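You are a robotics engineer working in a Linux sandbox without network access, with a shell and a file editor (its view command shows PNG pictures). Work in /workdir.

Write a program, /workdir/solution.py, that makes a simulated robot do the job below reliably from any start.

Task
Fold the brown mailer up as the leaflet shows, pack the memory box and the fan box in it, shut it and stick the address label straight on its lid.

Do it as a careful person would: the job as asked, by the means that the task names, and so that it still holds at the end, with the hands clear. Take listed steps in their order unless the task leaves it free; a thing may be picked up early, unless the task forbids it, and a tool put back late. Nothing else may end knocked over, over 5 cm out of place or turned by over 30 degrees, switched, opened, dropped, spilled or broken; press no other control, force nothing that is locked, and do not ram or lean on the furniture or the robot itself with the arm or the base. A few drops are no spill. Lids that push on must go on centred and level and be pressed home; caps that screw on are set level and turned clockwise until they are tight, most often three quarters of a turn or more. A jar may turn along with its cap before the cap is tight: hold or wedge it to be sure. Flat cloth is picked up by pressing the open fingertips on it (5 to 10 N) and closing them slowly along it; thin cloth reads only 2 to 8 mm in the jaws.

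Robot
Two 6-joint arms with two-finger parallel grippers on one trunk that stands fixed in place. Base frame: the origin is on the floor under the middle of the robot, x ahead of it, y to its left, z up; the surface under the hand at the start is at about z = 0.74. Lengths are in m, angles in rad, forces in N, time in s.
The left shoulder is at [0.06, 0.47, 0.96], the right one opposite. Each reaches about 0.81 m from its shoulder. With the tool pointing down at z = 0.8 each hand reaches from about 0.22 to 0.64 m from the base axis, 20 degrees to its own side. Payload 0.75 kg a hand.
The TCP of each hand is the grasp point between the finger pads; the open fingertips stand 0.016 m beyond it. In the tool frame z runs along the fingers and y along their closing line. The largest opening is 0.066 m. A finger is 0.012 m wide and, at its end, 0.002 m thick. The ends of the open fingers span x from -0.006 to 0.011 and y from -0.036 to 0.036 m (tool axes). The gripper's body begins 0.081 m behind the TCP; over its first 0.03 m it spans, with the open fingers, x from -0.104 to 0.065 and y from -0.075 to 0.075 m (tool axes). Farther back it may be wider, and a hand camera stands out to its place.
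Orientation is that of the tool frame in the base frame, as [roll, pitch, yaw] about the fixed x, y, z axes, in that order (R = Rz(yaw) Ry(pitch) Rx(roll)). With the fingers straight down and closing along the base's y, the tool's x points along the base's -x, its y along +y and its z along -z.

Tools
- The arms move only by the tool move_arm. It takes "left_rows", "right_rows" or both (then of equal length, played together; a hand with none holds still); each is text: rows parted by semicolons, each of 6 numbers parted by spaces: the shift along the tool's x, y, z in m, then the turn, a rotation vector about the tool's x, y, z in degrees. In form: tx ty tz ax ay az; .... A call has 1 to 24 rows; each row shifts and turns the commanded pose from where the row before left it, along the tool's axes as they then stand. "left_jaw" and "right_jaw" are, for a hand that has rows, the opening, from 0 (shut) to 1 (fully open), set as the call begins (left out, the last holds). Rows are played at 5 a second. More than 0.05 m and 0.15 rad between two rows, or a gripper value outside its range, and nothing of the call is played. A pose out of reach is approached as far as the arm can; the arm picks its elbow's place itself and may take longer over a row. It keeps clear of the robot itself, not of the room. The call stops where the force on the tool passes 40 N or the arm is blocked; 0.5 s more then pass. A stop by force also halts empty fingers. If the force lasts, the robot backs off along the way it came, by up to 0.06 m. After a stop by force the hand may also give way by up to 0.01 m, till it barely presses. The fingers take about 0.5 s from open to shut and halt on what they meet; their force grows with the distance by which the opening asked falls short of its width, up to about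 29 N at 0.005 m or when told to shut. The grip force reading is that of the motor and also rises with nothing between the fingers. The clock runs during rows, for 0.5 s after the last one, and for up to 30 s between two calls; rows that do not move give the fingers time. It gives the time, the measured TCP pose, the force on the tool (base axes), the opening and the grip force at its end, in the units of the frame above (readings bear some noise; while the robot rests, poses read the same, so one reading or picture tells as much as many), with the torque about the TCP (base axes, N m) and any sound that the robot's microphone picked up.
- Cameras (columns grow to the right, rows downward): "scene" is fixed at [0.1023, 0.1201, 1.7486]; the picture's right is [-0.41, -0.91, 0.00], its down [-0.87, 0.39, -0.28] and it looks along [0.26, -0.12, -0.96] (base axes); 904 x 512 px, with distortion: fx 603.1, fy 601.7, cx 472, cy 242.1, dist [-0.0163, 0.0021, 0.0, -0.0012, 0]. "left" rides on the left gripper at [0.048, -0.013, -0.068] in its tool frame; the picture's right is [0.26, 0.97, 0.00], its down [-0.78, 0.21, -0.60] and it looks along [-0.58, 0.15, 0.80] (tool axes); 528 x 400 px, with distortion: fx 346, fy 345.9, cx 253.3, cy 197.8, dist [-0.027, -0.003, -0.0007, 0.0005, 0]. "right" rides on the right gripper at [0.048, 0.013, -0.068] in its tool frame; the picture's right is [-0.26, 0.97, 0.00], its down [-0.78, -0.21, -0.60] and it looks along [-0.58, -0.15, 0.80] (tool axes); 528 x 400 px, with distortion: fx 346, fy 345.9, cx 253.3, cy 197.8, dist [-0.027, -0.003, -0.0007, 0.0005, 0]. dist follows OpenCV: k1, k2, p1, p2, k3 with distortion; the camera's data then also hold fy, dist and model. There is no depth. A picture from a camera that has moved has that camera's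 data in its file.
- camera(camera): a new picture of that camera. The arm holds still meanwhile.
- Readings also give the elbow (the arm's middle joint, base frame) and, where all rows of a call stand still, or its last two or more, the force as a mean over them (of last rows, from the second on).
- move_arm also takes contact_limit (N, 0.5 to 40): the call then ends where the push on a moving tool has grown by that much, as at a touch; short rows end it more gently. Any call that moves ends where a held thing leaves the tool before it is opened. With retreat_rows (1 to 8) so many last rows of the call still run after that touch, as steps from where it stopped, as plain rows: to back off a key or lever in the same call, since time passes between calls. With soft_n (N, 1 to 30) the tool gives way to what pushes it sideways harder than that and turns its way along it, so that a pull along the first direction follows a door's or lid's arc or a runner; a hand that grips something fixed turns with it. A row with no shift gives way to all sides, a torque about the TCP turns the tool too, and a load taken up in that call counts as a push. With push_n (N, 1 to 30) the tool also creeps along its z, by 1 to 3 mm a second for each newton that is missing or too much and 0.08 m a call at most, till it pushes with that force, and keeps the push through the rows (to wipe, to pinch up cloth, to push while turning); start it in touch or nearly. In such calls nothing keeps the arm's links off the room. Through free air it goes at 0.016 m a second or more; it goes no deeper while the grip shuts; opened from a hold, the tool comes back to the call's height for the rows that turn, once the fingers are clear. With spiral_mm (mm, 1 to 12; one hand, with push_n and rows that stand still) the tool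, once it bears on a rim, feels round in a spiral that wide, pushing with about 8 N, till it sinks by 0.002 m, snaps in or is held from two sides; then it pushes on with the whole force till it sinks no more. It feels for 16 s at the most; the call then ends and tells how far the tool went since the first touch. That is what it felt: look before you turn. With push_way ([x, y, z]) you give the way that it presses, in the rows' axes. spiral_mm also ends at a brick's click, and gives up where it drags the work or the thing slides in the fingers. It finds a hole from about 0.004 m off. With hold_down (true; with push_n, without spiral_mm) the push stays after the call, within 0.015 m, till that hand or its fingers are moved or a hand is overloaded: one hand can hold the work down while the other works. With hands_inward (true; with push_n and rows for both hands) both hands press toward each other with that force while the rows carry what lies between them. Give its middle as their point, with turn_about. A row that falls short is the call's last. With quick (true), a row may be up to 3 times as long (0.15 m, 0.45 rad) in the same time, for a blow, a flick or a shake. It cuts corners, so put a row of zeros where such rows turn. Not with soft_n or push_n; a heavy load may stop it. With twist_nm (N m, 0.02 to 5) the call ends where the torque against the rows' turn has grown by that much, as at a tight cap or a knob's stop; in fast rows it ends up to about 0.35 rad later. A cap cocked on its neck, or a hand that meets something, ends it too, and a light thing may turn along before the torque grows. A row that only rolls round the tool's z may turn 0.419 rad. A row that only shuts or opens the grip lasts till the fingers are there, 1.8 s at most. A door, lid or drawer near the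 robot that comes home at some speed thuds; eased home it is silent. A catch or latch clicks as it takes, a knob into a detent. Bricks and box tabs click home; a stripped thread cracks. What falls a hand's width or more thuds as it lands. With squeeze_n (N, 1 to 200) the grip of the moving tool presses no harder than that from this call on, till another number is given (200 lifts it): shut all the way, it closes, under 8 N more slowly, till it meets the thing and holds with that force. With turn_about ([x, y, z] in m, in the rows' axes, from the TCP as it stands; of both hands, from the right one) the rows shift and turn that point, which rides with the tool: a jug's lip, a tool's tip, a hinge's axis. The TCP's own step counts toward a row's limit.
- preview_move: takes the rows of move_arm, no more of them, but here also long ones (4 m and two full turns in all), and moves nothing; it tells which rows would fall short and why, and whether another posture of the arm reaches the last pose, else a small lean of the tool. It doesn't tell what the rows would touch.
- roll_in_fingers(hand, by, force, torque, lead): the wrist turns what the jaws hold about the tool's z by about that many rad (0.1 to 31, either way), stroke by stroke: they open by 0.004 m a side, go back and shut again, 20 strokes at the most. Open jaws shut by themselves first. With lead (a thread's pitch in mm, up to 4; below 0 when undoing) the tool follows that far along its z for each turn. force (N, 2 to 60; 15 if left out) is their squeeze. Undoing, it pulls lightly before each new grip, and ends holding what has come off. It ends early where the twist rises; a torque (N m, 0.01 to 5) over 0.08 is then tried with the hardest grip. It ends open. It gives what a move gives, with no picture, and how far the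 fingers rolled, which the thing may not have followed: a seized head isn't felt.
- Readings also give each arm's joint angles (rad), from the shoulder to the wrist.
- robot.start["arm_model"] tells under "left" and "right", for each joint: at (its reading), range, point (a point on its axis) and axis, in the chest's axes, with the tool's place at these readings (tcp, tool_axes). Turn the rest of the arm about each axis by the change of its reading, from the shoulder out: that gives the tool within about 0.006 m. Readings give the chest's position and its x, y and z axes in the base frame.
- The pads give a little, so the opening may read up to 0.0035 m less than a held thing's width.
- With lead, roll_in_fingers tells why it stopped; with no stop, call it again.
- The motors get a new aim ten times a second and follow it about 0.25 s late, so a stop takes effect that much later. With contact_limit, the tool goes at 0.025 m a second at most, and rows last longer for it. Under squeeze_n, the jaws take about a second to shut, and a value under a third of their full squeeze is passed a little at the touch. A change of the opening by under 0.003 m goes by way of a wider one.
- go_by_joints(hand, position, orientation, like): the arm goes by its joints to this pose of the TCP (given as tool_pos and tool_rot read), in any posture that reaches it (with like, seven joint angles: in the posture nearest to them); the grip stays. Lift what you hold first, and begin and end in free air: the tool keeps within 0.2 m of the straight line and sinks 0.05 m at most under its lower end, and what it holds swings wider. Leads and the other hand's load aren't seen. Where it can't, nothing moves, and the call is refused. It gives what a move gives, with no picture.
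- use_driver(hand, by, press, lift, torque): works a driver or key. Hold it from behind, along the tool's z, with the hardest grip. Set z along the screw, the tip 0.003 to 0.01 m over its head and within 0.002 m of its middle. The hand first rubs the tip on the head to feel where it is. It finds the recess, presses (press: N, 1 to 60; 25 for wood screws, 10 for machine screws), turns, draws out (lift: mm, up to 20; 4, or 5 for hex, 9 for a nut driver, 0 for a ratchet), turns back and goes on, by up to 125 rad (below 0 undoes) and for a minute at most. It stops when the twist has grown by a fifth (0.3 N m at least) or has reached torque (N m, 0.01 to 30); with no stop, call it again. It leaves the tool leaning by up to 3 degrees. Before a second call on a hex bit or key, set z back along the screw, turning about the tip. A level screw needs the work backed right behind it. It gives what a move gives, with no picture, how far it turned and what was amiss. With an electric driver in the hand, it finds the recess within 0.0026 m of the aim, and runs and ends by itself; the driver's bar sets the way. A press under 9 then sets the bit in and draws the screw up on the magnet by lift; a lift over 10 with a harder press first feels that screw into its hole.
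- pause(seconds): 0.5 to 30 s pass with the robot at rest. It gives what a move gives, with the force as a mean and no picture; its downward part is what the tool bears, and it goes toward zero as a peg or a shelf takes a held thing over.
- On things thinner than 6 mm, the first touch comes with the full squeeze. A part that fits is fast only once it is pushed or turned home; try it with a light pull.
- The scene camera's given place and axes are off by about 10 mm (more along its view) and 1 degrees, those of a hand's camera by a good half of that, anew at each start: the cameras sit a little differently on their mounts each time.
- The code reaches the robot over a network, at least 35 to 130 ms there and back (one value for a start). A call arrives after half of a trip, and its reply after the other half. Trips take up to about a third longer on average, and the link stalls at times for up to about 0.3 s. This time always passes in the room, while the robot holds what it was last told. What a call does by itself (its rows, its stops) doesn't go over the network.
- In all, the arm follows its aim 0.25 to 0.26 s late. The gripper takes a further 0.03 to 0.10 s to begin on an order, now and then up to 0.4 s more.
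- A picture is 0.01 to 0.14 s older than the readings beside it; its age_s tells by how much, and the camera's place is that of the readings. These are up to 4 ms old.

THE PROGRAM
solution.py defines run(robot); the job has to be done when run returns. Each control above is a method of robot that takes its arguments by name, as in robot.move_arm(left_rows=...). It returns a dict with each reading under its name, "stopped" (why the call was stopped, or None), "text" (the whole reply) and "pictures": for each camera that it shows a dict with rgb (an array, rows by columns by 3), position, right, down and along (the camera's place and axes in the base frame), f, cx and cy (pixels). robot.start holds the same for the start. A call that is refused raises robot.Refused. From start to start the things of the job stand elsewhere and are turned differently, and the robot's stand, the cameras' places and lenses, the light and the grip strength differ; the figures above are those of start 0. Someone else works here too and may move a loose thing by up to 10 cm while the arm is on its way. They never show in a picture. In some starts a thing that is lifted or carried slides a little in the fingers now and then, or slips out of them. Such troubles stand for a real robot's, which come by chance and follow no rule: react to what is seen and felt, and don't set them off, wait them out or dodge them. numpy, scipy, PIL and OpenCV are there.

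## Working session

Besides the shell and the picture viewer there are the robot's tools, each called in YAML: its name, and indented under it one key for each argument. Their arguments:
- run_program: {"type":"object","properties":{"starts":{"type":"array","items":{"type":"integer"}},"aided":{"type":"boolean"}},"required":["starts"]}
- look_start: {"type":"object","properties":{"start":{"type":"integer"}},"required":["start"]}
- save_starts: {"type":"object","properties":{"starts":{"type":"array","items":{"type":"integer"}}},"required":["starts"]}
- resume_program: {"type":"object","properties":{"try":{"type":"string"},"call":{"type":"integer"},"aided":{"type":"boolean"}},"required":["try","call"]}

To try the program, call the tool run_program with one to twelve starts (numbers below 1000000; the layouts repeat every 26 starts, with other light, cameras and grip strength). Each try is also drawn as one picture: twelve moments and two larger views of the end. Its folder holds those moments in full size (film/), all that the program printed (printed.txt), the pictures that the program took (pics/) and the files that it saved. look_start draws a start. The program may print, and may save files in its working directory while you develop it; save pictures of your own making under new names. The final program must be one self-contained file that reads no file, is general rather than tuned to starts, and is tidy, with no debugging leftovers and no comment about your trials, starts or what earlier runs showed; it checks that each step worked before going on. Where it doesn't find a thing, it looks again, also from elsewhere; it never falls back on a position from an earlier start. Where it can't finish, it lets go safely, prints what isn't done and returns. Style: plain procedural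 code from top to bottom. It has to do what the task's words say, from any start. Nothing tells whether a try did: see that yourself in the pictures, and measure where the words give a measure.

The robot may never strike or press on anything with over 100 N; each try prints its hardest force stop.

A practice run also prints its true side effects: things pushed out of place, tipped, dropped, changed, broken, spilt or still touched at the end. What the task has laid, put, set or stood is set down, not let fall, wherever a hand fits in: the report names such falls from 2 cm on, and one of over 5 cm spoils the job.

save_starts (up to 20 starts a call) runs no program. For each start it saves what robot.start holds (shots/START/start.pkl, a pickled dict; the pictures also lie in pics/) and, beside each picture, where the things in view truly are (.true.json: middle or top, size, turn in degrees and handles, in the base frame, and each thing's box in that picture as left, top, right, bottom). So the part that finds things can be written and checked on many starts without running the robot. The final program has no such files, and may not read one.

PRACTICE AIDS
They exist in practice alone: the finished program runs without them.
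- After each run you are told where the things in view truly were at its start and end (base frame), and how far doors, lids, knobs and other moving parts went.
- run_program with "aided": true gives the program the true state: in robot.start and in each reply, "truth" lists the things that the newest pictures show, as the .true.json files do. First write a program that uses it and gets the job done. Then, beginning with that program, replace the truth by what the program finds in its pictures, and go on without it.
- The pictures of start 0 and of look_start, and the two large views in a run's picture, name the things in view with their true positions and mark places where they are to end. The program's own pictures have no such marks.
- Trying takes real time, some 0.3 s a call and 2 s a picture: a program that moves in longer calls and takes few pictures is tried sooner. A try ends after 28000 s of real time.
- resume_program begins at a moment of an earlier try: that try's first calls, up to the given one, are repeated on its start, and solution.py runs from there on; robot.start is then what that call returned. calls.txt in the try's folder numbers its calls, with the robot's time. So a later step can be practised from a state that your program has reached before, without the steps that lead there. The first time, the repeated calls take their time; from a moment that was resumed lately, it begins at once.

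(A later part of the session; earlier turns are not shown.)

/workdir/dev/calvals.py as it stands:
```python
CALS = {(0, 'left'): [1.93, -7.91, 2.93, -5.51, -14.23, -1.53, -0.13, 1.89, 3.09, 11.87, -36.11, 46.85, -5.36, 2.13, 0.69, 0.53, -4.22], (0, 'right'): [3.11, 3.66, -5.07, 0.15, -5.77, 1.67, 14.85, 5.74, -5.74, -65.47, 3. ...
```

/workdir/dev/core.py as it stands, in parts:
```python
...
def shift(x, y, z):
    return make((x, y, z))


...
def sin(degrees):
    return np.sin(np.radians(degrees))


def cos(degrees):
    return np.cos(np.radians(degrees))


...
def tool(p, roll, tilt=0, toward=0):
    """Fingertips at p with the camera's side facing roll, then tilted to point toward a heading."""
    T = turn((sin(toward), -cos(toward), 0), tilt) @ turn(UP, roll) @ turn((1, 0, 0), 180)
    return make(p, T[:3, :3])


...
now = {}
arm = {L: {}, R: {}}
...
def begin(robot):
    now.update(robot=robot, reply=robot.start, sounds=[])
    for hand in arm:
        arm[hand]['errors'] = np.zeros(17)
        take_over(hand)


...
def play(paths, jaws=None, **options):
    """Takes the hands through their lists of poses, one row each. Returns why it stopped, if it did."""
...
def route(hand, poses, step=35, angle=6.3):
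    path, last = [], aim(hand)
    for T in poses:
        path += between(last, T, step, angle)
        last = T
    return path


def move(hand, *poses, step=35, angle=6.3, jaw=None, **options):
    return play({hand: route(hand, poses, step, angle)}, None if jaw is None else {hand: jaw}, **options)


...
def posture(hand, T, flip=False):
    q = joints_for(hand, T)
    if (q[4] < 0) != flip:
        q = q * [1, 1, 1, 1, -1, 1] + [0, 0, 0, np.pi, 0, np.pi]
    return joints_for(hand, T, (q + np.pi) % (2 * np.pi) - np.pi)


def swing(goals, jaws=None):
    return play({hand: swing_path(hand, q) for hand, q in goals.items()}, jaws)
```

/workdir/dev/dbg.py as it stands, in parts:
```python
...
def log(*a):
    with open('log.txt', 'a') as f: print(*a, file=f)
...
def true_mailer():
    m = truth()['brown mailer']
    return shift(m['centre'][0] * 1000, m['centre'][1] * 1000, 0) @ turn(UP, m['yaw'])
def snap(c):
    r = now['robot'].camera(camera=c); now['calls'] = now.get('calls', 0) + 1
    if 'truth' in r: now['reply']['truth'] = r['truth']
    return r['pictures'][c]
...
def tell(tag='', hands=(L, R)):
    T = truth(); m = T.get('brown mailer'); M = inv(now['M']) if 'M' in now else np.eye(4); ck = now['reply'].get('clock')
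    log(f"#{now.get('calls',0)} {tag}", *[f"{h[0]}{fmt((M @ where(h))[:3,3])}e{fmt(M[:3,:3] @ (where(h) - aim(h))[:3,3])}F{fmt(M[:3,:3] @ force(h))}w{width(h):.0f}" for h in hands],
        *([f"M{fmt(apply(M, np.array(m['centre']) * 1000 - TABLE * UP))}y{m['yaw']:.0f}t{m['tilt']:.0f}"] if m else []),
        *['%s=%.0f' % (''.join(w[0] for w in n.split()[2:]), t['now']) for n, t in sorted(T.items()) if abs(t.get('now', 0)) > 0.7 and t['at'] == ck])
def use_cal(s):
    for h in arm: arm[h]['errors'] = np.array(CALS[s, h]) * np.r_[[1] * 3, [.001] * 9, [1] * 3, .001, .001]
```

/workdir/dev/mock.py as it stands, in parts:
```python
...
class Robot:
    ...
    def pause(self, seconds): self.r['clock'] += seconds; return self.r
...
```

run_program:
  starts: [0]
  aided: true

```text
start 0: the program ran to its end; ended at 39 s after 31 calls; force stops 0; side effects: mailer is still touched; picture: runs/008_start0/film.png
truly, at the start (base frame, m): brown mailer middle [0.372, 0.244, 0.741], turned -90.0 degrees; memory box middle [0.349, -0.075, 0.748], turned 179.0 degrees; brown mailer inside top [0.376, 0.244, 0.743], turned -90.0 degrees; fan box middle [0.486, -0.017, 0.751], turned 91.0 degrees; address label middle [0.357, -0.228, 0.815], turned -115.0 degrees; brown mailer back wall middle [0.463, 0.244, 0.741], turned to -0.0 degrees (shut 90.0, open 0.0); brown mailer right back ear middle [0.462, 0.129, 0.741], turned to 0.0 degrees (shut 90.0, open 0.0); brown mailer lid middle [0.552, 0.244, 0.741], turned to -0.0 degrees (shut 90.0, open 0.0); brown mailer left back ear middle [0.461, 0.359, 0.741], turned to 0.0 degrees (shut 90.0, open 0.0); brown mailer right outer wall middle [0.373, 0.116, 0.741], turned to -0.0 degrees (shut 90.0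, open 0.0); brown mailer right inner wall middle [0.373, 0.042, 0.741], turned to 0.0 degrees (shut 90.0, open 0.0); brown mailer left outer wall middle [0.372, 0.371, 0.741], turned to -0.0 degrees (shut 90.0, open 0.0); brown mailer front wall middle [0.282, 0.243, 0.741], turned to 0.0 degrees (shut 90.0, open 0.0); label feeder middle [0.381, -0.24, 0.777], turned -115.0 degrees; brown mailer right lid wing middle [0.552, 0.137, 0.741], turned to 0.0 degrees (shut 90.0, open 0.0); brown mailer left lid wing middle [0.551, 0.351, 0.741], turned to 0.0 degrees (shut 90.0, open 0.0)
truly, at the end (base frame, m): brown mailer middle [0.373, 0.245, 0.741], turned -90.0 degrees; memory box middle [0.349, -0.075, 0.748], turned 179.0 degrees; brown mailer inside top [0.377, 0.245, 0.743], turned -90.0 degrees; fan box middle [0.486, -0.017, 0.751], turned 91.0 degrees; address label middle [0.357, -0.228, 0.815], turned -115.0 degrees; brown mailer right outer wall middle [0.374, 0.118, 0.741], turned to 0.0 degrees (shut 90.0, open 0.0); brown mailer right back ear middle [0.463, 0.131, 0.742], turned to 0.0 degrees (shut 90.0, open 0.0); brown mailer right wall top middle [0.374, 0.081, 0.742], turned to -0.0 degrees (shut 90.0, open 0.0); brown mailer back wall middle [0.464, 0.246, 0.741], turned to 0.0 degrees (shut 90.0, open 0.0); brown mailer right front ear middle [0.284, 0.13, 0.742], turned to 0.0 degrees (shut 90.0, open 0.0); brown mailer front wall middle [0.283, 0.245, 0.742], turned to 0.0 degrees (shut 90.0, open 0.0); brown mailer right inner wall middle [0.374, 0.044, 0.742], turned to -0.0 degrees (shut 90.0, open 0.0); brown mailer left front ear middle [0.284, 0.36, 0.742], turned to -0.0 degrees (shut 90.0, open 0.0); brown mailer right lid wing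 middle [0.553, 0.139, 0.741], turned to 0.0 degrees (shut 90.0, open 0.0); brown mailer lid middle [0.553, 0.246, 0.742], turned to -0.0 degrees (shut 90.0, open 0.0); brown mailer left outer wall middle [0.373, 0.373, 0.741], turned to -0.0 degrees (shut 90.0, open 0.0)
truly, parts that move: brown mailer back wall turns from 90 (shut) to 0 (open) degrees: -0 at the start, -0 to -0 on the way, 0 at the end; brown mailer right back ear turns from 90 (shut) to 0 (open) degrees: 0 at the start, 0 to 0 on the way, 0 at the end; brown mailer lid turns from 90 (shut) to 0 (open) degrees: -0 at the start, -0 to -0 on the way, -0 at the end; brown mailer left back ear turns from 90 (shut) to 0 (open) degrees: 0 at the start, 0 to 0 on the way, 0 at the end; brown mailer right outer wall turns from 90 (shut) to 0 (open) degrees: -0 at the start, -0 to -0 on the way, 0 at the end; brown mailer right inner wall turns from 90 (shut) to 0 (open) degrees: 0 at the start, 0 to 0 on the way, -0 at the end; brown mailer left outer wall turns from 90 (shut) to 0 (open) degrees: -0 at the start, -0 to -0 on the way, -0 at the end; brown mailer front wall turns from 90 (shut) to 0 (open) degrees: 0 at the start, 0 to 0 on the way, 0 at the end
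```

```bash
cd /workdir; dev/r 3
```

```text
runs/008_start0 15:47:14
  !! {'left hand out of reach, approached as far as the arm can': "row 3 (row 3: the arm would meet the robot's body; short by 0.015 m and 0.017 rad)"}
#2  l(-29,-102,48)e(1,4,19)F(1,2,3)w66 r(69,17,18)e(-1,2,3)F(12,-9,4)w0 M(0,0,1)y-90t0
#3  l(-29,-102,48)e(1,4,19)F(0,2,3)w66 r(66,17,7)e(-4,2,11)F(14,-8,7)w0 M(-1,1,1)y-90t0
  !! {'left hand out of reach, approached as far as the arm can': "row 1 (row 1: the arm would meet the robot's body; short by 0.006 m and 0.0 rad)"}
#5  l(-29,-102,48)e(1,4,36)F(1,2,4)w66 r(65,17,7)e(-5,2,11)F(12,-7,8)w0 M(-1,1,1)y-90t0
#6 -128 l(-29,-94,45)e(1,4,33)F(-3,-3,3)w66 r(65,17,7)e(-5,2,11)F(11,-7,6)w0 M(-1,1,1)y-90t0
#7 -124 l(-30,-91,45)e(-0,3,33)F(-4,-3,1)w66 r(65,17,7)e(-5,2,11)F(10,-5,6)w0 M(-1,1,1)y-90t0
#8 -120 l(-30,-88,45)e(0,3,33)F(-4,-3,2)w66 r(65,17,7)e(-5,2,11)F(10,-6,5)w0 M(-1,1,1)y-90t0
#11 3 l(-30,-85,50)e(0,4,33)F(1,-1,-5)w66 r(65,17,7)e(-5,2,11)F(9,-5,5)w0 M(-1,1,1)y-90t0
#12 6 l(-31,-84,53)e(-1,5,33)F(-1,-1,-6)w66 r(65,17,7)e(-5,2,11)F(9,-6,6)w0 M(-1,1,1)y-90t0
#13 10 l(-30,-83,58)e(-0,5,33)F(-1,-1,-6)w66 r(65,17,7)e(-5,2,11)F(10,-5,5)w0 M(-1,1,1)y-90t0
#14 15 l(-30,-82,63)e(0,5,33)F(0,-2,-5)w66 r(65,17,7)e(-5,2,11)F(8,-4,6)w0 M(-1,1,1)y-90t0
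#16 20 l(-31,-81,69)e(-1,5,33)F(1,-0,-5)w66 r(65,17,7)e(-5,2,11)F(8,-5,5)w0 M(-1,1,1)y-90t0
#17 30 l(-33,-77,79)e(-3,4,33)F(1,-1,-5)w66 r(65,17,7)e(-5,2,11)F(7,-4,5)w0 M(-1,1,1)y-90t0
#18 40 l(-32,-71,86)e(-2,4,32)F(-1,-0,-5)w66 r(65,17,7)e(-5,2,11)F(6,-4,5)w0 M(-1,1,1)y-90t0
#19 50 l(-32,-63,93)e(-2,4,31)F(-1,-0,-5)w66 r(64,17,7)e(-6,2,11)F(7,-4,5)w0 M(-1,1,1)y-90t0
#21 60 l(-32,-56,99)e(-2,2,31)F(-0,-1,-6)w66 r(64,17,7)e(-6,2,11)F(6,-4,5)w0 M(-1,1,1)y-90t0
#22 70 l(-32,-44,106)e(-2,4,33)F(-2,-3,-1)w66 r(64,17,7)e(-6,2,11)F(5,-3,6)w0 M(-1,1,1)y-90t0
#23 80 l(-33,-36,106)e(-3,2,30)F(-3,-5,0)w66 r(64,17,7)e(-6,2,11)F(5,-4,5)w0 M(-1,1,1)y-90t0
#24 90 l(-32,-25,107)e(-2,2,30)F(-4,-5,0)w66 r(64,17,7)e(-6,2,11)F(5,-3,4)w0 M(-1,1,1)y-90t0
#26 off l(-30,-95,107)e(0,5,33)F(4,3,0)w66 r(64,17,7)e(-6,2,11)F(3,-2,5)w0 M(-1,1,1)y-90t0
#28 wait l(-30,-95,107)e(0,5,33)F(3,3,-1)w66 r(64,17,7)e(-6,2,11)F(3,-3,4)w0 M(-1,1,1)y-90t0
#28 wait l(-30,-95,107)e(-0,5,33)F(2,3,-1)w66 r(64,17,7)e(-6,2,11)F(2,-2,4)w0 M(-1,1,1)y-90t0
#28 wait l(-30,-95,107)e(-0,5,33)F(1,2,-1)w66 r(64,17,7)e(-6,2,11)F(2,-2,4)w0 M(-1,1,1)y-90t0
```

View /tmp/a.png

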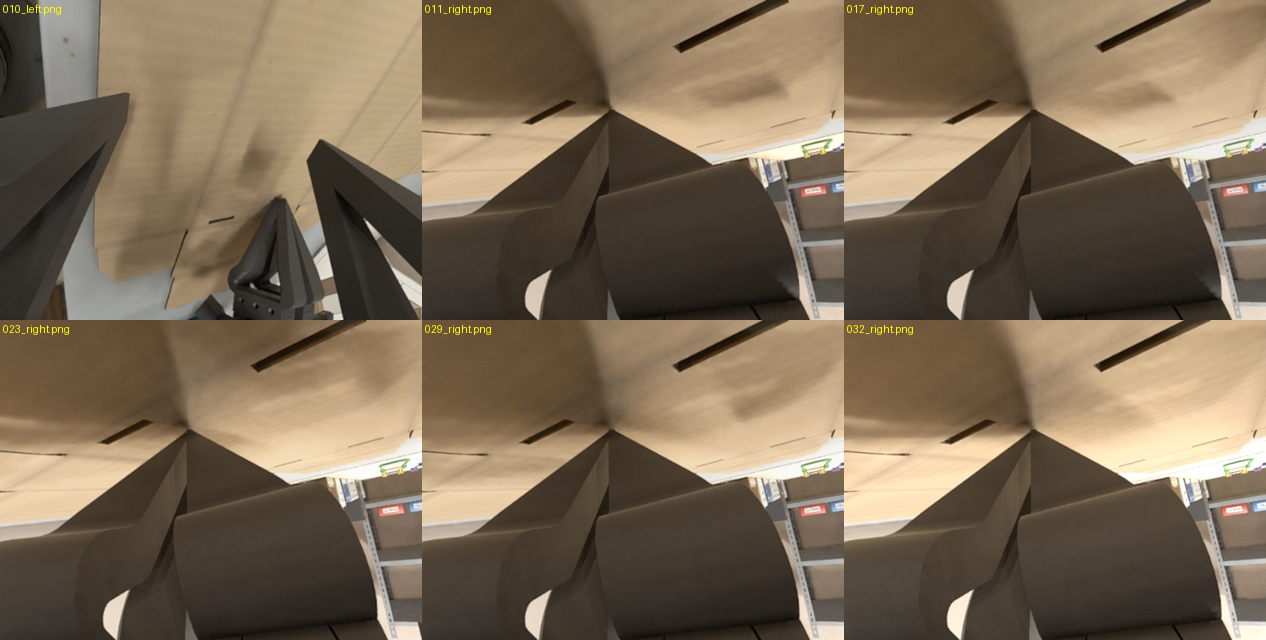

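```bash
cd /workdir; cat > dev/e5.py <<'E'
def run(robot):
    begin(robot); use_cal(0); M = now['M'] = true_mailer()
    hold = lambda z: M @ tool((70, 15, z), -25, 45, 155)
    sc = lambda v, z, t=3: M @ tool((-30, v, z), 180, t, 90) @ shift(0, 33, 0)
    swing({R: posture(R, hold(100)), L: posture(L, sc(-125, 100))}, {R: 0})
    play({R: route(R, [hold(15)]), L: route(L, [sc(-132, 15)])})
    move(R, hold(-4), step=8); tell()
    move(L, sc(-132, -2), step=8); snap('scene'); snap(R); tell()
    for v in (-125, -120):
        move(L, sc(v, -2), step=3); tell(v, [L])
    for a in (3, 6, 10, 20, 30, 45, 60):
        move(L, sc(-56.5 - 63 * cos(a), 63 * sin(a) - 2), step=3); tell(a, [L])
        if a in (20, 60): snap(R)
    move(L, sc(-130, 55), step=5); tell('off', [L]); snap(R)
    now['reply'] = robot.pause(seconds=3); tell('wait', [])
    move(L, sc(-130, 130))
    s2 = lambda u, z, t=55: M @ tool((u, 0, z), -90, t, 0) @ shift(0, -33, 0)
    swing({L: posture(L, s2(-245, 100))})
    move(L, s2(-245, 10)); move(L, s2(-245, 0), step=4); snap(L); snap('scene'); tell('', [L])
    for u in (-236, -232, -228, -222, -215):
        move(L, s2(u, 0), step=3); tell(u, [L])
    snap(L)
    for u, z in ((-212, 4), (-209, 10), (-205, 20), (-195, 35)):
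        move(L, s2(u, z), step=3); tell(u, [L])
    snap(L); move(L, s2(-250, 40)); tell('off', [L]); snap(L)
E
dev/b e5; python3 dev/mock.py 0
```

```text
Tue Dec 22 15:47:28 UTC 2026
mock ok 42 s 10 pictures
```

run_program:
  starts: [0]
  aided: true

```text
start 0: the program ran to its end; ended at 44 s after 39 calls; force stops 0; side effects: mailer is still touched; picture: runs/009_start0/film.png
truly, at the start (base frame, m): brown mailer middle [0.372, 0.244, 0.741], turned -90.0 degrees; memory box middle [0.349, -0.075, 0.748], turned 179.0 degrees; brown mailer inside top [0.376, 0.244, 0.743], turned -90.0 degrees; fan box middle [0.486, -0.017, 0.751], turned 91.0 degrees; address label middle [0.357, -0.228, 0.815], turned -115.0 degrees; brown mailer back wall middle [0.463, 0.244, 0.741], turned to -0.0 degrees (shut 90.0, open 0.0); brown mailer right back ear middle [0.462, 0.129, 0.741], turned to 0.0 degrees (shut 90.0, open 0.0); brown mailer lid middle [0.552, 0.244, 0.741], turned to -0.0 degrees (shut 90.0, open 0.0); brown mailer left back ear middle [0.461, 0.359, 0.741], turned to 0.0 degrees (shut 90.0, open 0.0); brown mailer right outer wall middle [0.373, 0.116, 0.741], turned to -0.0 degrees (shut 90.0, open 0.0); brown mailer right inner wall middle [0.373, 0.042, 0.741], turned to 0.0 degrees (shut 90.0, open 0.0); brown mailer left outer wall middle [0.372, 0.371, 0.741], turned to -0.0 degrees (shut 90.0, open 0.0); brown mailer front wall middle [0.282, 0.243, 0.741], turned to 0.0 degrees (shut 90.0, open 0.0); label feeder middle [0.381, -0.24, 0.777], turned -115.0 degrees; brown mailer right lid wing middle [0.552, 0.137, 0.741], turned to 0.0 degrees (shut 90.0, open 0.0); brown mailer left lid wing middle [0.551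, 0.351, 0.741], turned to 0.0 degrees (shut 90.0, open 0.0)
truly, at the end (base frame, m): brown mailer middle [0.382, 0.21, 0.741], turned -89.0 degrees; memory box middle [0.349, -0.075, 0.748], turned 179.0 degrees; brown mailer inside top [0.386, 0.21, 0.743], turned -89.0 degrees; fan box middle [0.486, -0.017, 0.751], turned 91.0 degrees; address label middle [0.357, -0.228, 0.815], turned -115.0 degrees; brown mailer right outer wall middle [0.384, 0.083, 0.742], turned to 0.0 degrees (shut 90.0, open 0.0); brown mailer back wall middle [0.473, 0.212, 0.741], turned to -0.0 degrees (shut 90.0, open 0.0); brown mailer left inner wall middle [0.378, 0.412, 0.742], turned to 0.1 degrees (shut 90.0, open 0.0); brown mailer front wall middle [0.292, 0.208, 0.742], turned to 0.0 degrees (shut 90.0, open 0.0); brown mailer right back ear middle [0.473, 0.097, 0.742], turned to 0.0 degrees (shut 90.0, open 0.0); brown mailer right front ear middle [0.295, 0.093, 0.742], turned to 0.0 degrees (shut 90.0, open 0.0); brown mailer right wall top middle [0.385, 0.045, 0.742], turned to 0.0 degrees (shut 90.0, open 0.0); brown mailer left wall top middle [0.379, 0.375, 0.741], turned to 0.0 degrees (shut 90.0, open 0.0); brown mailer left outer wall middle [0.379, 0.338, 0.741], turned to -0.0 degrees (shut 90.0, open 0.0); brown mailer right inner wall middle [0.386, 0.009, 0.742], turned to -0.0 degrees (shut 90.0, open 0.0); brown mailer left back ear middle [0.469, 0.327, 0.742], turned to 0.0 degrees (shut 90.0, open 0.0)
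truly, parts that move: brown mailer back wall turns from 90 (shut) to 0 (open) degrees: -0 at the start, -0 to -0 on the way, -0 at the end; brown mailer right back ear turns from 90 (shut) to 0 (open) degrees: 0 at the start, 0 to 0 on the way, 0 at the end; brown mailer lid turns from 90 (shut) to 0 (open) degrees: -0 at the start, -0 to -0 on the way, -0 at the end; brown mailer left back ear turns from 90 (shut) to 0 (open) degrees: 0 at the start, 0 to 0 on the way, 0 at the end; brown mailer right outer wall turns from 90 (shut) to 0 (open) degrees: -0 at the start, -0 to -0 on the way, 0 at the end; brown mailer right inner wall turns from 90 (shut) to 0 (open) degrees: 0 at the start, 0 to 0 on the way, -0 at the end; brown mailer left outer wall turns from 90 (shut) to 0 (open) degrees: -0 at the start, -0 to 6.6 on the way, -0 at the end; brown mailer front wall turns from 90 (shut) to 0 (open) degrees: 0 at the start, 0 to 0 on the way, 0 at the end
```

```bash
cd /workdir; dev/r 4 0.7
```

```text
runs/009_start0 15:48:55
#3  l(-28,-99,19)e(2,0,3)F(-0,2,3)w66 r(66,17,7)e(-4,2,11)F(12,-9,7)w0 M(-1,1,1)y-90t0
#6  l(-29,-99,3)e(1,0,3)F(-2,-1,11)w66 r(66,17,7)e(-4,2,11)F(12,-8,8)w0 M(-1,1,1)y-90t0
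#7 -125 l(-28,-99,2)e(2,-6,2)F(-5,-14,20)w66 M(-1,1,1)y-90t0
#8 -120 l(-28,-95,2)e(2,-8,2)F(-4,-14,15)w66 M(-1,1,1)y-90t0
#9 3 l(-29,-86,4)e(1,0,1)F(-0,-2,-5)w66 M(-2,4,1)y-91t0
#10 6 l(-28,-84,8)e(2,3,2)F(2,-1,-5)w66 M(-2,5,1)y-91t0
#11 10 l(-29,-82,12)e(1,3,2)F(-0,-1,-6)w66 M(-2,5,1)y-91t0
#12 20 l(-29,-80,22)e(1,3,1)F(-0,-1,-6)w66 M(-2,5,1)y-91t0
#14 30 l(-29,-76,32)e(1,2,1)F(0,-2,-5)w66 M(-2,5,1)y-91t0
#15 45 l(-29,-66,45)e(1,2,0)F(1,-2,-4)w66 M(-2,5,1)y-91t0
#16 60 l(-31,-53,55)e(-1,2,1)F(-0,-2,-5)w66 M(-2,5,1)y-91t0
#18 off l(-30,-94,57)e(0,3,1)F(3,5,-3)w66 M(-2,5,1)y-91t0
#19 wait M(-2,5,1)y-91t0
#25  l(-225,4,30)e(1,4,3)F(0,-6,10)w65 M(-2,5,1)y-91t0
#26 -236 l(-218,5,30)e(-1,5,3)F(-5,4,-3)w66 M(-2,5,1)y-91t0
#27 -232 l(-216,5,30)e(-3,5,3)F(-7,3,1)w66 M(0,5,1)y-91t0
#28 -228 l(-213,6,30)e(-4,6,3)F(-5,4,-2)w66 M(4,6,1)y-91t0
#29 -222 l(-205,6,30)e(-2,6,3)F(-6,4,-1)w66 M(11,6,1)y-91t0
#30 -215 l(-197,6,30)e(-1,6,3)F(-7,4,1)w66 M(19,7,1)y-91t0
#32 -212 l(-192,4,30)e(1,4,-1)F(-4,4,-7)w66 M(25,8,1)y-90t0
#33 -209 l(-190,4,36)e(0,4,-1)F(-6,3,-5)w66 M(26,8,1)y-90t0 liw=1 low=2 lwt=1
#34 -205 l(-186,2,47)e(-0,2,0)F(-5,3,-6)w66 M(28,8,1)y-90t0 liw=3 low=4 lwt=3
#35 -195 l(-178,2,61)e(-2,2,-1)F(-6,3,-6)w66 M(34,10,1)y-89t0 liw=6 low=7 lwt=6
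#37 off l(-228,3,66)e(3,3,-1)F(3,-4,3)w66 M(34,10,1)y-89t0
```

View /tmp/a.png

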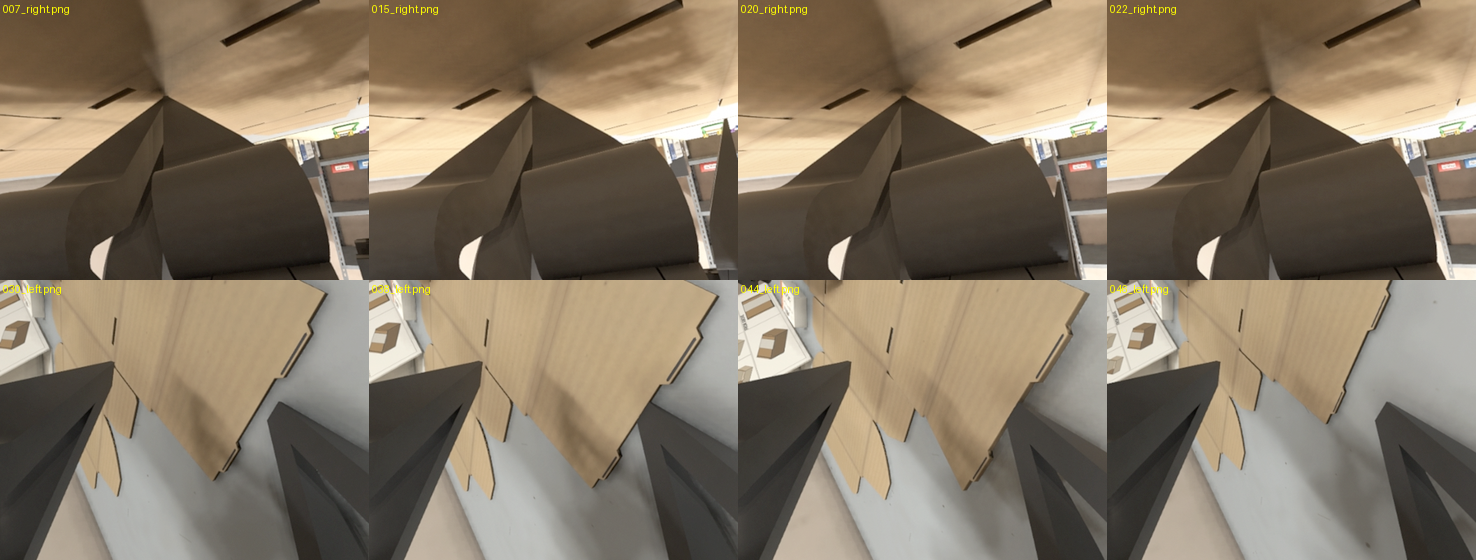

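```bash
cd /workdir; sed -i "/now\['calls'\] = now.get('calls', 0) + 1$/{/camera/!d}" dev/core.py; sed -i "s/; now\['calls'\] = now.get('calls', 0) + 1//" dev/dbg.py; cat >> dev/dbg.py <<'E'
import copy, base64, zlib
class Counted:
    def __init__(self, robot): self.robot = robot; self.start = robot.start; self.Refused = robot.Refused
    def __getattr__(self, name):
        def call(**k):
            r = getattr(self.robot, name)(**k); now['calls'] = now.get('calls', 0) + 1
            return r
        return call
def mark(name):
    pickle.dump((arm, {k: v for k, v in now.items() if k not in ('robot',)}), open(f'state_{name}.pkl', 'wb')); log('MARK', name, now['calls'])
def start(robot):
    begin(Counted(robot))
    if STATE:
        a, n = pickle.loads(zlib.decompress(base64.b64decode(STATE)))
        for h in arm: arm[h].update(a[h])
        now.update(n)
E
cat > dev/b <<'E'
#!/bin/bash
# b <experiment> [run-number mark]: builds solution.py
cd /workdir; cat dev/core.py $(ls dev/part_*.py 2>/dev/null) dev/calvals.py dev/dbg.py dev/$1.py > solution.py
python3 - "$2" "$3" >> solution.py <<'P'
import sys,glob,base64,zlib,pickle
if sys.argv[1]:
    f=glob.glob(f'runs/{sys.argv[1]}*/state_{sys.argv[2]}.pkl')[0]; b=open(f,'rb').read(); print('STATE =',base64.b64encode(zlib.compress(b))); print(f,pickle.loads(b)[1]['calls'],file=sys.stderr)
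else: print('STATE = None')
P
python3 -c "import ast;ast.parse(open('solution.py').read())"; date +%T
E
cat > dev/e5.py <<'E'
def run(robot):
    start(robot); use_cal(0); M = now['M'] = true_mailer()
    hold = lambda z: M @ tool((75, 0, z), -25, 40, 155)
    sc = lambda v, z, t=3: M @ tool((-30, v, z), 180, t, 90) @ shift(0, 33, 0)
    s2 = lambda u, z, t=50: M @ tool((u, 0, z), -90, t, 0) @ shift(0, -33, 0)
    dr = lambda u, v, z: M @ tool((u, v + 50, z), -90)
    swing({L: posture(L, dr(0, 0, 40))}); move(L, dr(0, 0, -1), step=8); move(L, dr(40, 20, -1), step=8); move(L, dr(40, 20, 100)); snap('scene'); tell()
    M = now['M'] = true_mailer()
    swing({R: posture(R, hold(100)), L: posture(L, s2(-245, 100))}, {R: 0})
    play({R: route(R, [hold(15)]), L: route(L, [s2(-245, 10)])})
    move(R, hold(-18), step=8); tell()
    move(L, s2(-245, 0), step=4); snap(L); snap('scene'); mark('a')
    for u, z in ((-236, 0), (-229, 0), (-228, 4), (-227, 10), (-225, 20), (-220, 35), (-210, 55), (-195, 75), (-175, 92), (-150, 105), (-120, 112), (-90, 112)):
        move(L, s2(u, z), step=4); tell(u, [L])
    snap(L); snap(R); mark('b'); move(L, s2(-90, 135), step=4); tell('off'); snap(R); move(L, s2(-160, 160)); snap('scene'); tell('off', []); snap(R)
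    now['reply'] = now['robot'].pause(seconds=5); tell('wait', [])
    swing({L: posture(L, sc(-135, 160))}); move(L, sc(-135, 15)); mark('c')
    move(L, sc(-133, -1), step=8); tell()
    for v in (-125, -119):
        move(L, sc(v, -1), step=3); tell(v, [L])
    for a in (3, 6, 10, 20, 30, 45, 60):
        move(L, sc(-56.5 - 61 * cos(a), 61 * sin(a) - 2), step=3); tell(a, [L])
    move(L, sc(-130, 55), step=5); tell('off', [L]); snap(R)
E
dev/b e5; python3 dev/mock.py 0
```

```text
15:49:22
mock ok 58 s 9 pictures
```

run_program:
  starts: [0]
  aided: true

```text
start 0: the program ran to its end; ended at 61 s after 45 calls; force stops 0; side effects: mailer is still touched; picture: runs/010_start0/film.png
truly, at the start (base frame, m): brown mailer middle [0.372, 0.244, 0.741], turned -90.0 degrees; memory box middle [0.349, -0.075, 0.748], turned 179.0 degrees; brown mailer inside top [0.376, 0.244, 0.743], turned -90.0 degrees; fan box middle [0.486, -0.017, 0.751], turned 91.0 degrees; address label middle [0.357, -0.228, 0.815], turned -115.0 degrees; brown mailer back wall middle [0.463, 0.244, 0.741], turned to -0.0 degrees (shut 90.0, open 0.0); brown mailer right back ear middle [0.462, 0.129, 0.741], turned to 0.0 degrees (shut 90.0, open 0.0); brown mailer lid middle [0.552, 0.244, 0.741], turned to -0.0 degrees (shut 90.0, open 0.0); brown mailer left back ear middle [0.461, 0.359, 0.741], turned to 0.0 degrees (shut 90.0, open 0.0); brown mailer right outer wall middle [0.373, 0.116, 0.741], turned to -0.0 degrees (shut 90.0, open 0.0); brown mailer right inner wall middle [0.373, 0.042, 0.741], turned to 0.0 degrees (shut 90.0, open 0.0); brown mailer left outer wall middle [0.372, 0.371, 0.741], turned to -0.0 degrees (shut 90.0, open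 0.0); brown mailer front wall middle [0.282, 0.243, 0.741], turned to 0.0 degrees (shut 90.0, open 0.0); label feeder middle [0.381, -0.24, 0.777], turned -115.0 degrees; brown mailer right lid wing middle [0.552, 0.137, 0.741], turned to 0.0 degrees (shut 90.0, open 0.0); brown mailer left lid wing middle [0.551, 0.351, 0.741], turned to 0.0 degrees (shut 90.0, open 0.0)
truly, at the end (base frame, m): brown mailer middle [0.391, 0.234, 0.741], turned -89.0 degrees; memory box middle [0.349, -0.075, 0.748], turned 179.0 degrees; brown mailer inside top [0.395, 0.234, 0.743], turned -89.0 degrees; fan box middle [0.486, -0.017, 0.751], turned 91.0 degrees; address label middle [0.357, -0.228, 0.815], turned -115.0 degrees; brown mailer right outer wall middle [0.392, 0.106, 0.742], turned to 0.0 degrees (shut 90.0, open 0.0); brown mailer front wall middle [0.301, 0.233, 0.742], turned to 0.2 degrees (shut 90.0, open 0.0); brown mailer right wall top middle [0.393, 0.069, 0.742], turned to -0.0 degrees (shut 90.0, open 0.0); brown mailer right front ear middle [0.303, 0.118, 0.742], turned to 0.0 degrees (shut 90.0, open 0.0); brown mailer right back ear middle [0.481, 0.12, 0.742], turned to 0.0 degrees (shut 90.0, open 0.0); brown mailer left front ear middle [0.301, 0.348, 0.742], turned to 0.0 degrees (shut 90.0, open 0.0); brown mailer right inner wall middle [0.393, 0.032, 0.742], turned to -0.0 degrees (shut 90.0, open 0.0); brown mailer back wall middle [0.482, 0.235, 0.741], turned to 0.0 degrees (shut 90.0, open 0.0); brown mailer left outer wall middle [0.39, 0.361, 0.742], turned to 0.1 degrees (shut 90.0, open 0.0); brown mailer right lid wing middle [0.571, 0.129, 0.742], turned to 0.0 degrees (shut 90.0, open 0.0); brown mailer left wall top middle [0.389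, 0.399, 0.742], turned to -1.4 degrees (shut 90.0, open 0.0)
truly, parts that move: brown mailer back wall turns from 90 (shut) to 0 (open) degrees: -0 at the start, -0 to -0 on the way, 0 at the end; brown mailer right back ear turns from 90 (shut) to 0 (open) degrees: 0 at the start, 0 to 0 on the way, 0 at the end; brown mailer lid turns from 90 (shut) to 0 (open) degrees: -0 at the start, -0 to -0 on the way, -0 at the end; brown mailer left back ear turns from 90 (shut) to 0 (open) degrees: 0 at the start, 0 to 0.2 on the way, 0.2 at the end; brown mailer right outer wall turns from 90 (shut) to 0 (open) degrees: -0 at the start, -0 to -0 on the way, 0 at the end; brown mailer right inner wall turns from 90 (shut) to 0 (open) degrees: 0 at the start, 0 to 0 on the way, -0 at the end; brown mailer left outer wall turns from 90 (shut) to 0 (open) degrees: -0 at the start, -0 to 0.6 on the way, 0.1 at the end; brown mailer front wall turns from 90 (shut) to 0 (open) degrees: 0 at the start, 0 to 0.2 on the way, 0.2 at the end
```

```bash
cd /workdir; dev/r 3 0.7
```

```text
runs/010_start0 15:50:59
#5  l(39,71,103)e(-1,1,3)F(1,-1,-3)w66 r(308,-28,250)e(-0,0,-0)F(-2,2,1)w66 M(18,12,2)y-89t0
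#8  l(-222,3,34)e(1,3,-1)F(-1,-1,2)w66 r(64,3,6)e(-11,3,24)F(12,-8,12)w0 M(-9,5,1)y-89t0
MARK a 11
#12 -236 l(-223,5,28)e(-8,5,3)F(-9,2,2)w66 M(-9,5,1)y-89t0
#13 -229 l(-222,6,28)e(-14,6,2)F(-13,-0,3)w66 M(-9,6,1)y-90t0
#14 -228 l(-221,7,30)e(-14,7,0)F(-13,3,-3)w66 M(-8,6,1)y-90t0
#15 -227 l(-220,7,36)e(-14,7,1)F(-11,4,-4)w66 M(-7,6,1)y-90t0 liw=4 lwt=4
#16 -225 l(-218,7,46)e(-14,7,1)F(-11,4,-3)w66 M(-7,6,1)y-90t0 liw=8 lwt=8
#17 -220 l(-211,6,62)e(-13,6,2)F(-11,4,-1)w66 M(-7,6,1)y-90t0 liw=16 lwt=14
#18 -210 l(-194,6,83)e(-5,6,3)F(-6,7,-1)w66 M(-7,6,1)y-89t0 liw=39 lwt=14
#19 -195 l(-171,0,102)e(3,0,2)F(-2,4,-4)w66 M(-7,6,1)y-89t0 liw=19 lwt=-2
#20 -175 l(-152,1,118)e(2,1,0)F(-2,6,-4)w66 M(-7,6,1)y-89t0 liw=19 lwt=-2
#21 -150 l(-127,0,130)e(1,0,0)F(-2,5,-4)w66 M(-7,6,1)y-89t0 liw=19 lwt=-2
#22 -120 l(-97,0,137)e(2,0,-1)F(-1,5,-3)w66 M(-7,6,1)y-89t0 liw=19 lwt=-2
#23 -90 l(-68,-1,137)e(1,-1,-0)F(-1,-1,-2)w66 M(-7,6,1)y-89t0 lwt=-2
MARK b 25
#26 off l(-67,-0,160)e(1,-0,-0)F(-0,-0,-5)w66 r(63,5,7)e(-12,5,25)F(7,-4,12)w0 M(-7,6,1)y-89t0 lwt=-2
#29 off M(-7,6,1)y-89t0 liw=19 lwt=-2
#31 wait M(-8,6,1)y-89t0 liw=19 lwt=-2
MARK c 33
#34  l(-29,-98,2)e(1,2,2)F(-6,-6,10)w66 r(63,4,6)e(-12,4,24)F(4,-2,9)w0 M(-8,6,1)y-89t0 lwt=-2
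#35 -125 l(-28,-98,2)e(2,-6,1)F(-6,-14,15)w66 M(-8,6,1)y-89t0 lwt=-2
#36 -119 l(-28,-94,2)e(2,-8,1)F(-4,-13,11)w66 M(-8,6,1)y-89t0 lwt=-2
#37 3 l(-29,-84,3)e(1,1,-0)F(-2,-4,-2)w66 M(-8,7,1)y-89t0 lwt=-1
#38 6 l(-28,-82,7)e(2,2,0)F(-0,-2,-4)w66 M(-8,7,1)y-89t0 lwt=-1
#39 10 l(-29,-81,10)e(1,3,0)F(0,-1,-5)w66 M(-8,7,1)y-89t0 lwt=-1
#40 20 l(-28,-78,22)e(2,3,1)F(-0,-1,-4)w66 M(-8,7,1)y-89t0 lwt=-1
#41 30 l(-28,-74,30)e(2,2,0)F(-0,-1,-6)w66 M(-8,7,1)y-89t0 lwt=-1
#42 45 l(-29,-65,43)e(1,2,1)F(-0,-2,-5)w66 M(-8,7,1)y-89t0 lwt=-1
#43 60 l(-30,-52,54)e(0,2,1)F(0,-1,-5)w66 M(-8,7,1)y-89t0 lwt=-1
#44 off l(-30,-95,57)e(-0,2,-0)F(4,5,-3)w66 M(-8,7,1)y-89t0 lwt=-1
```

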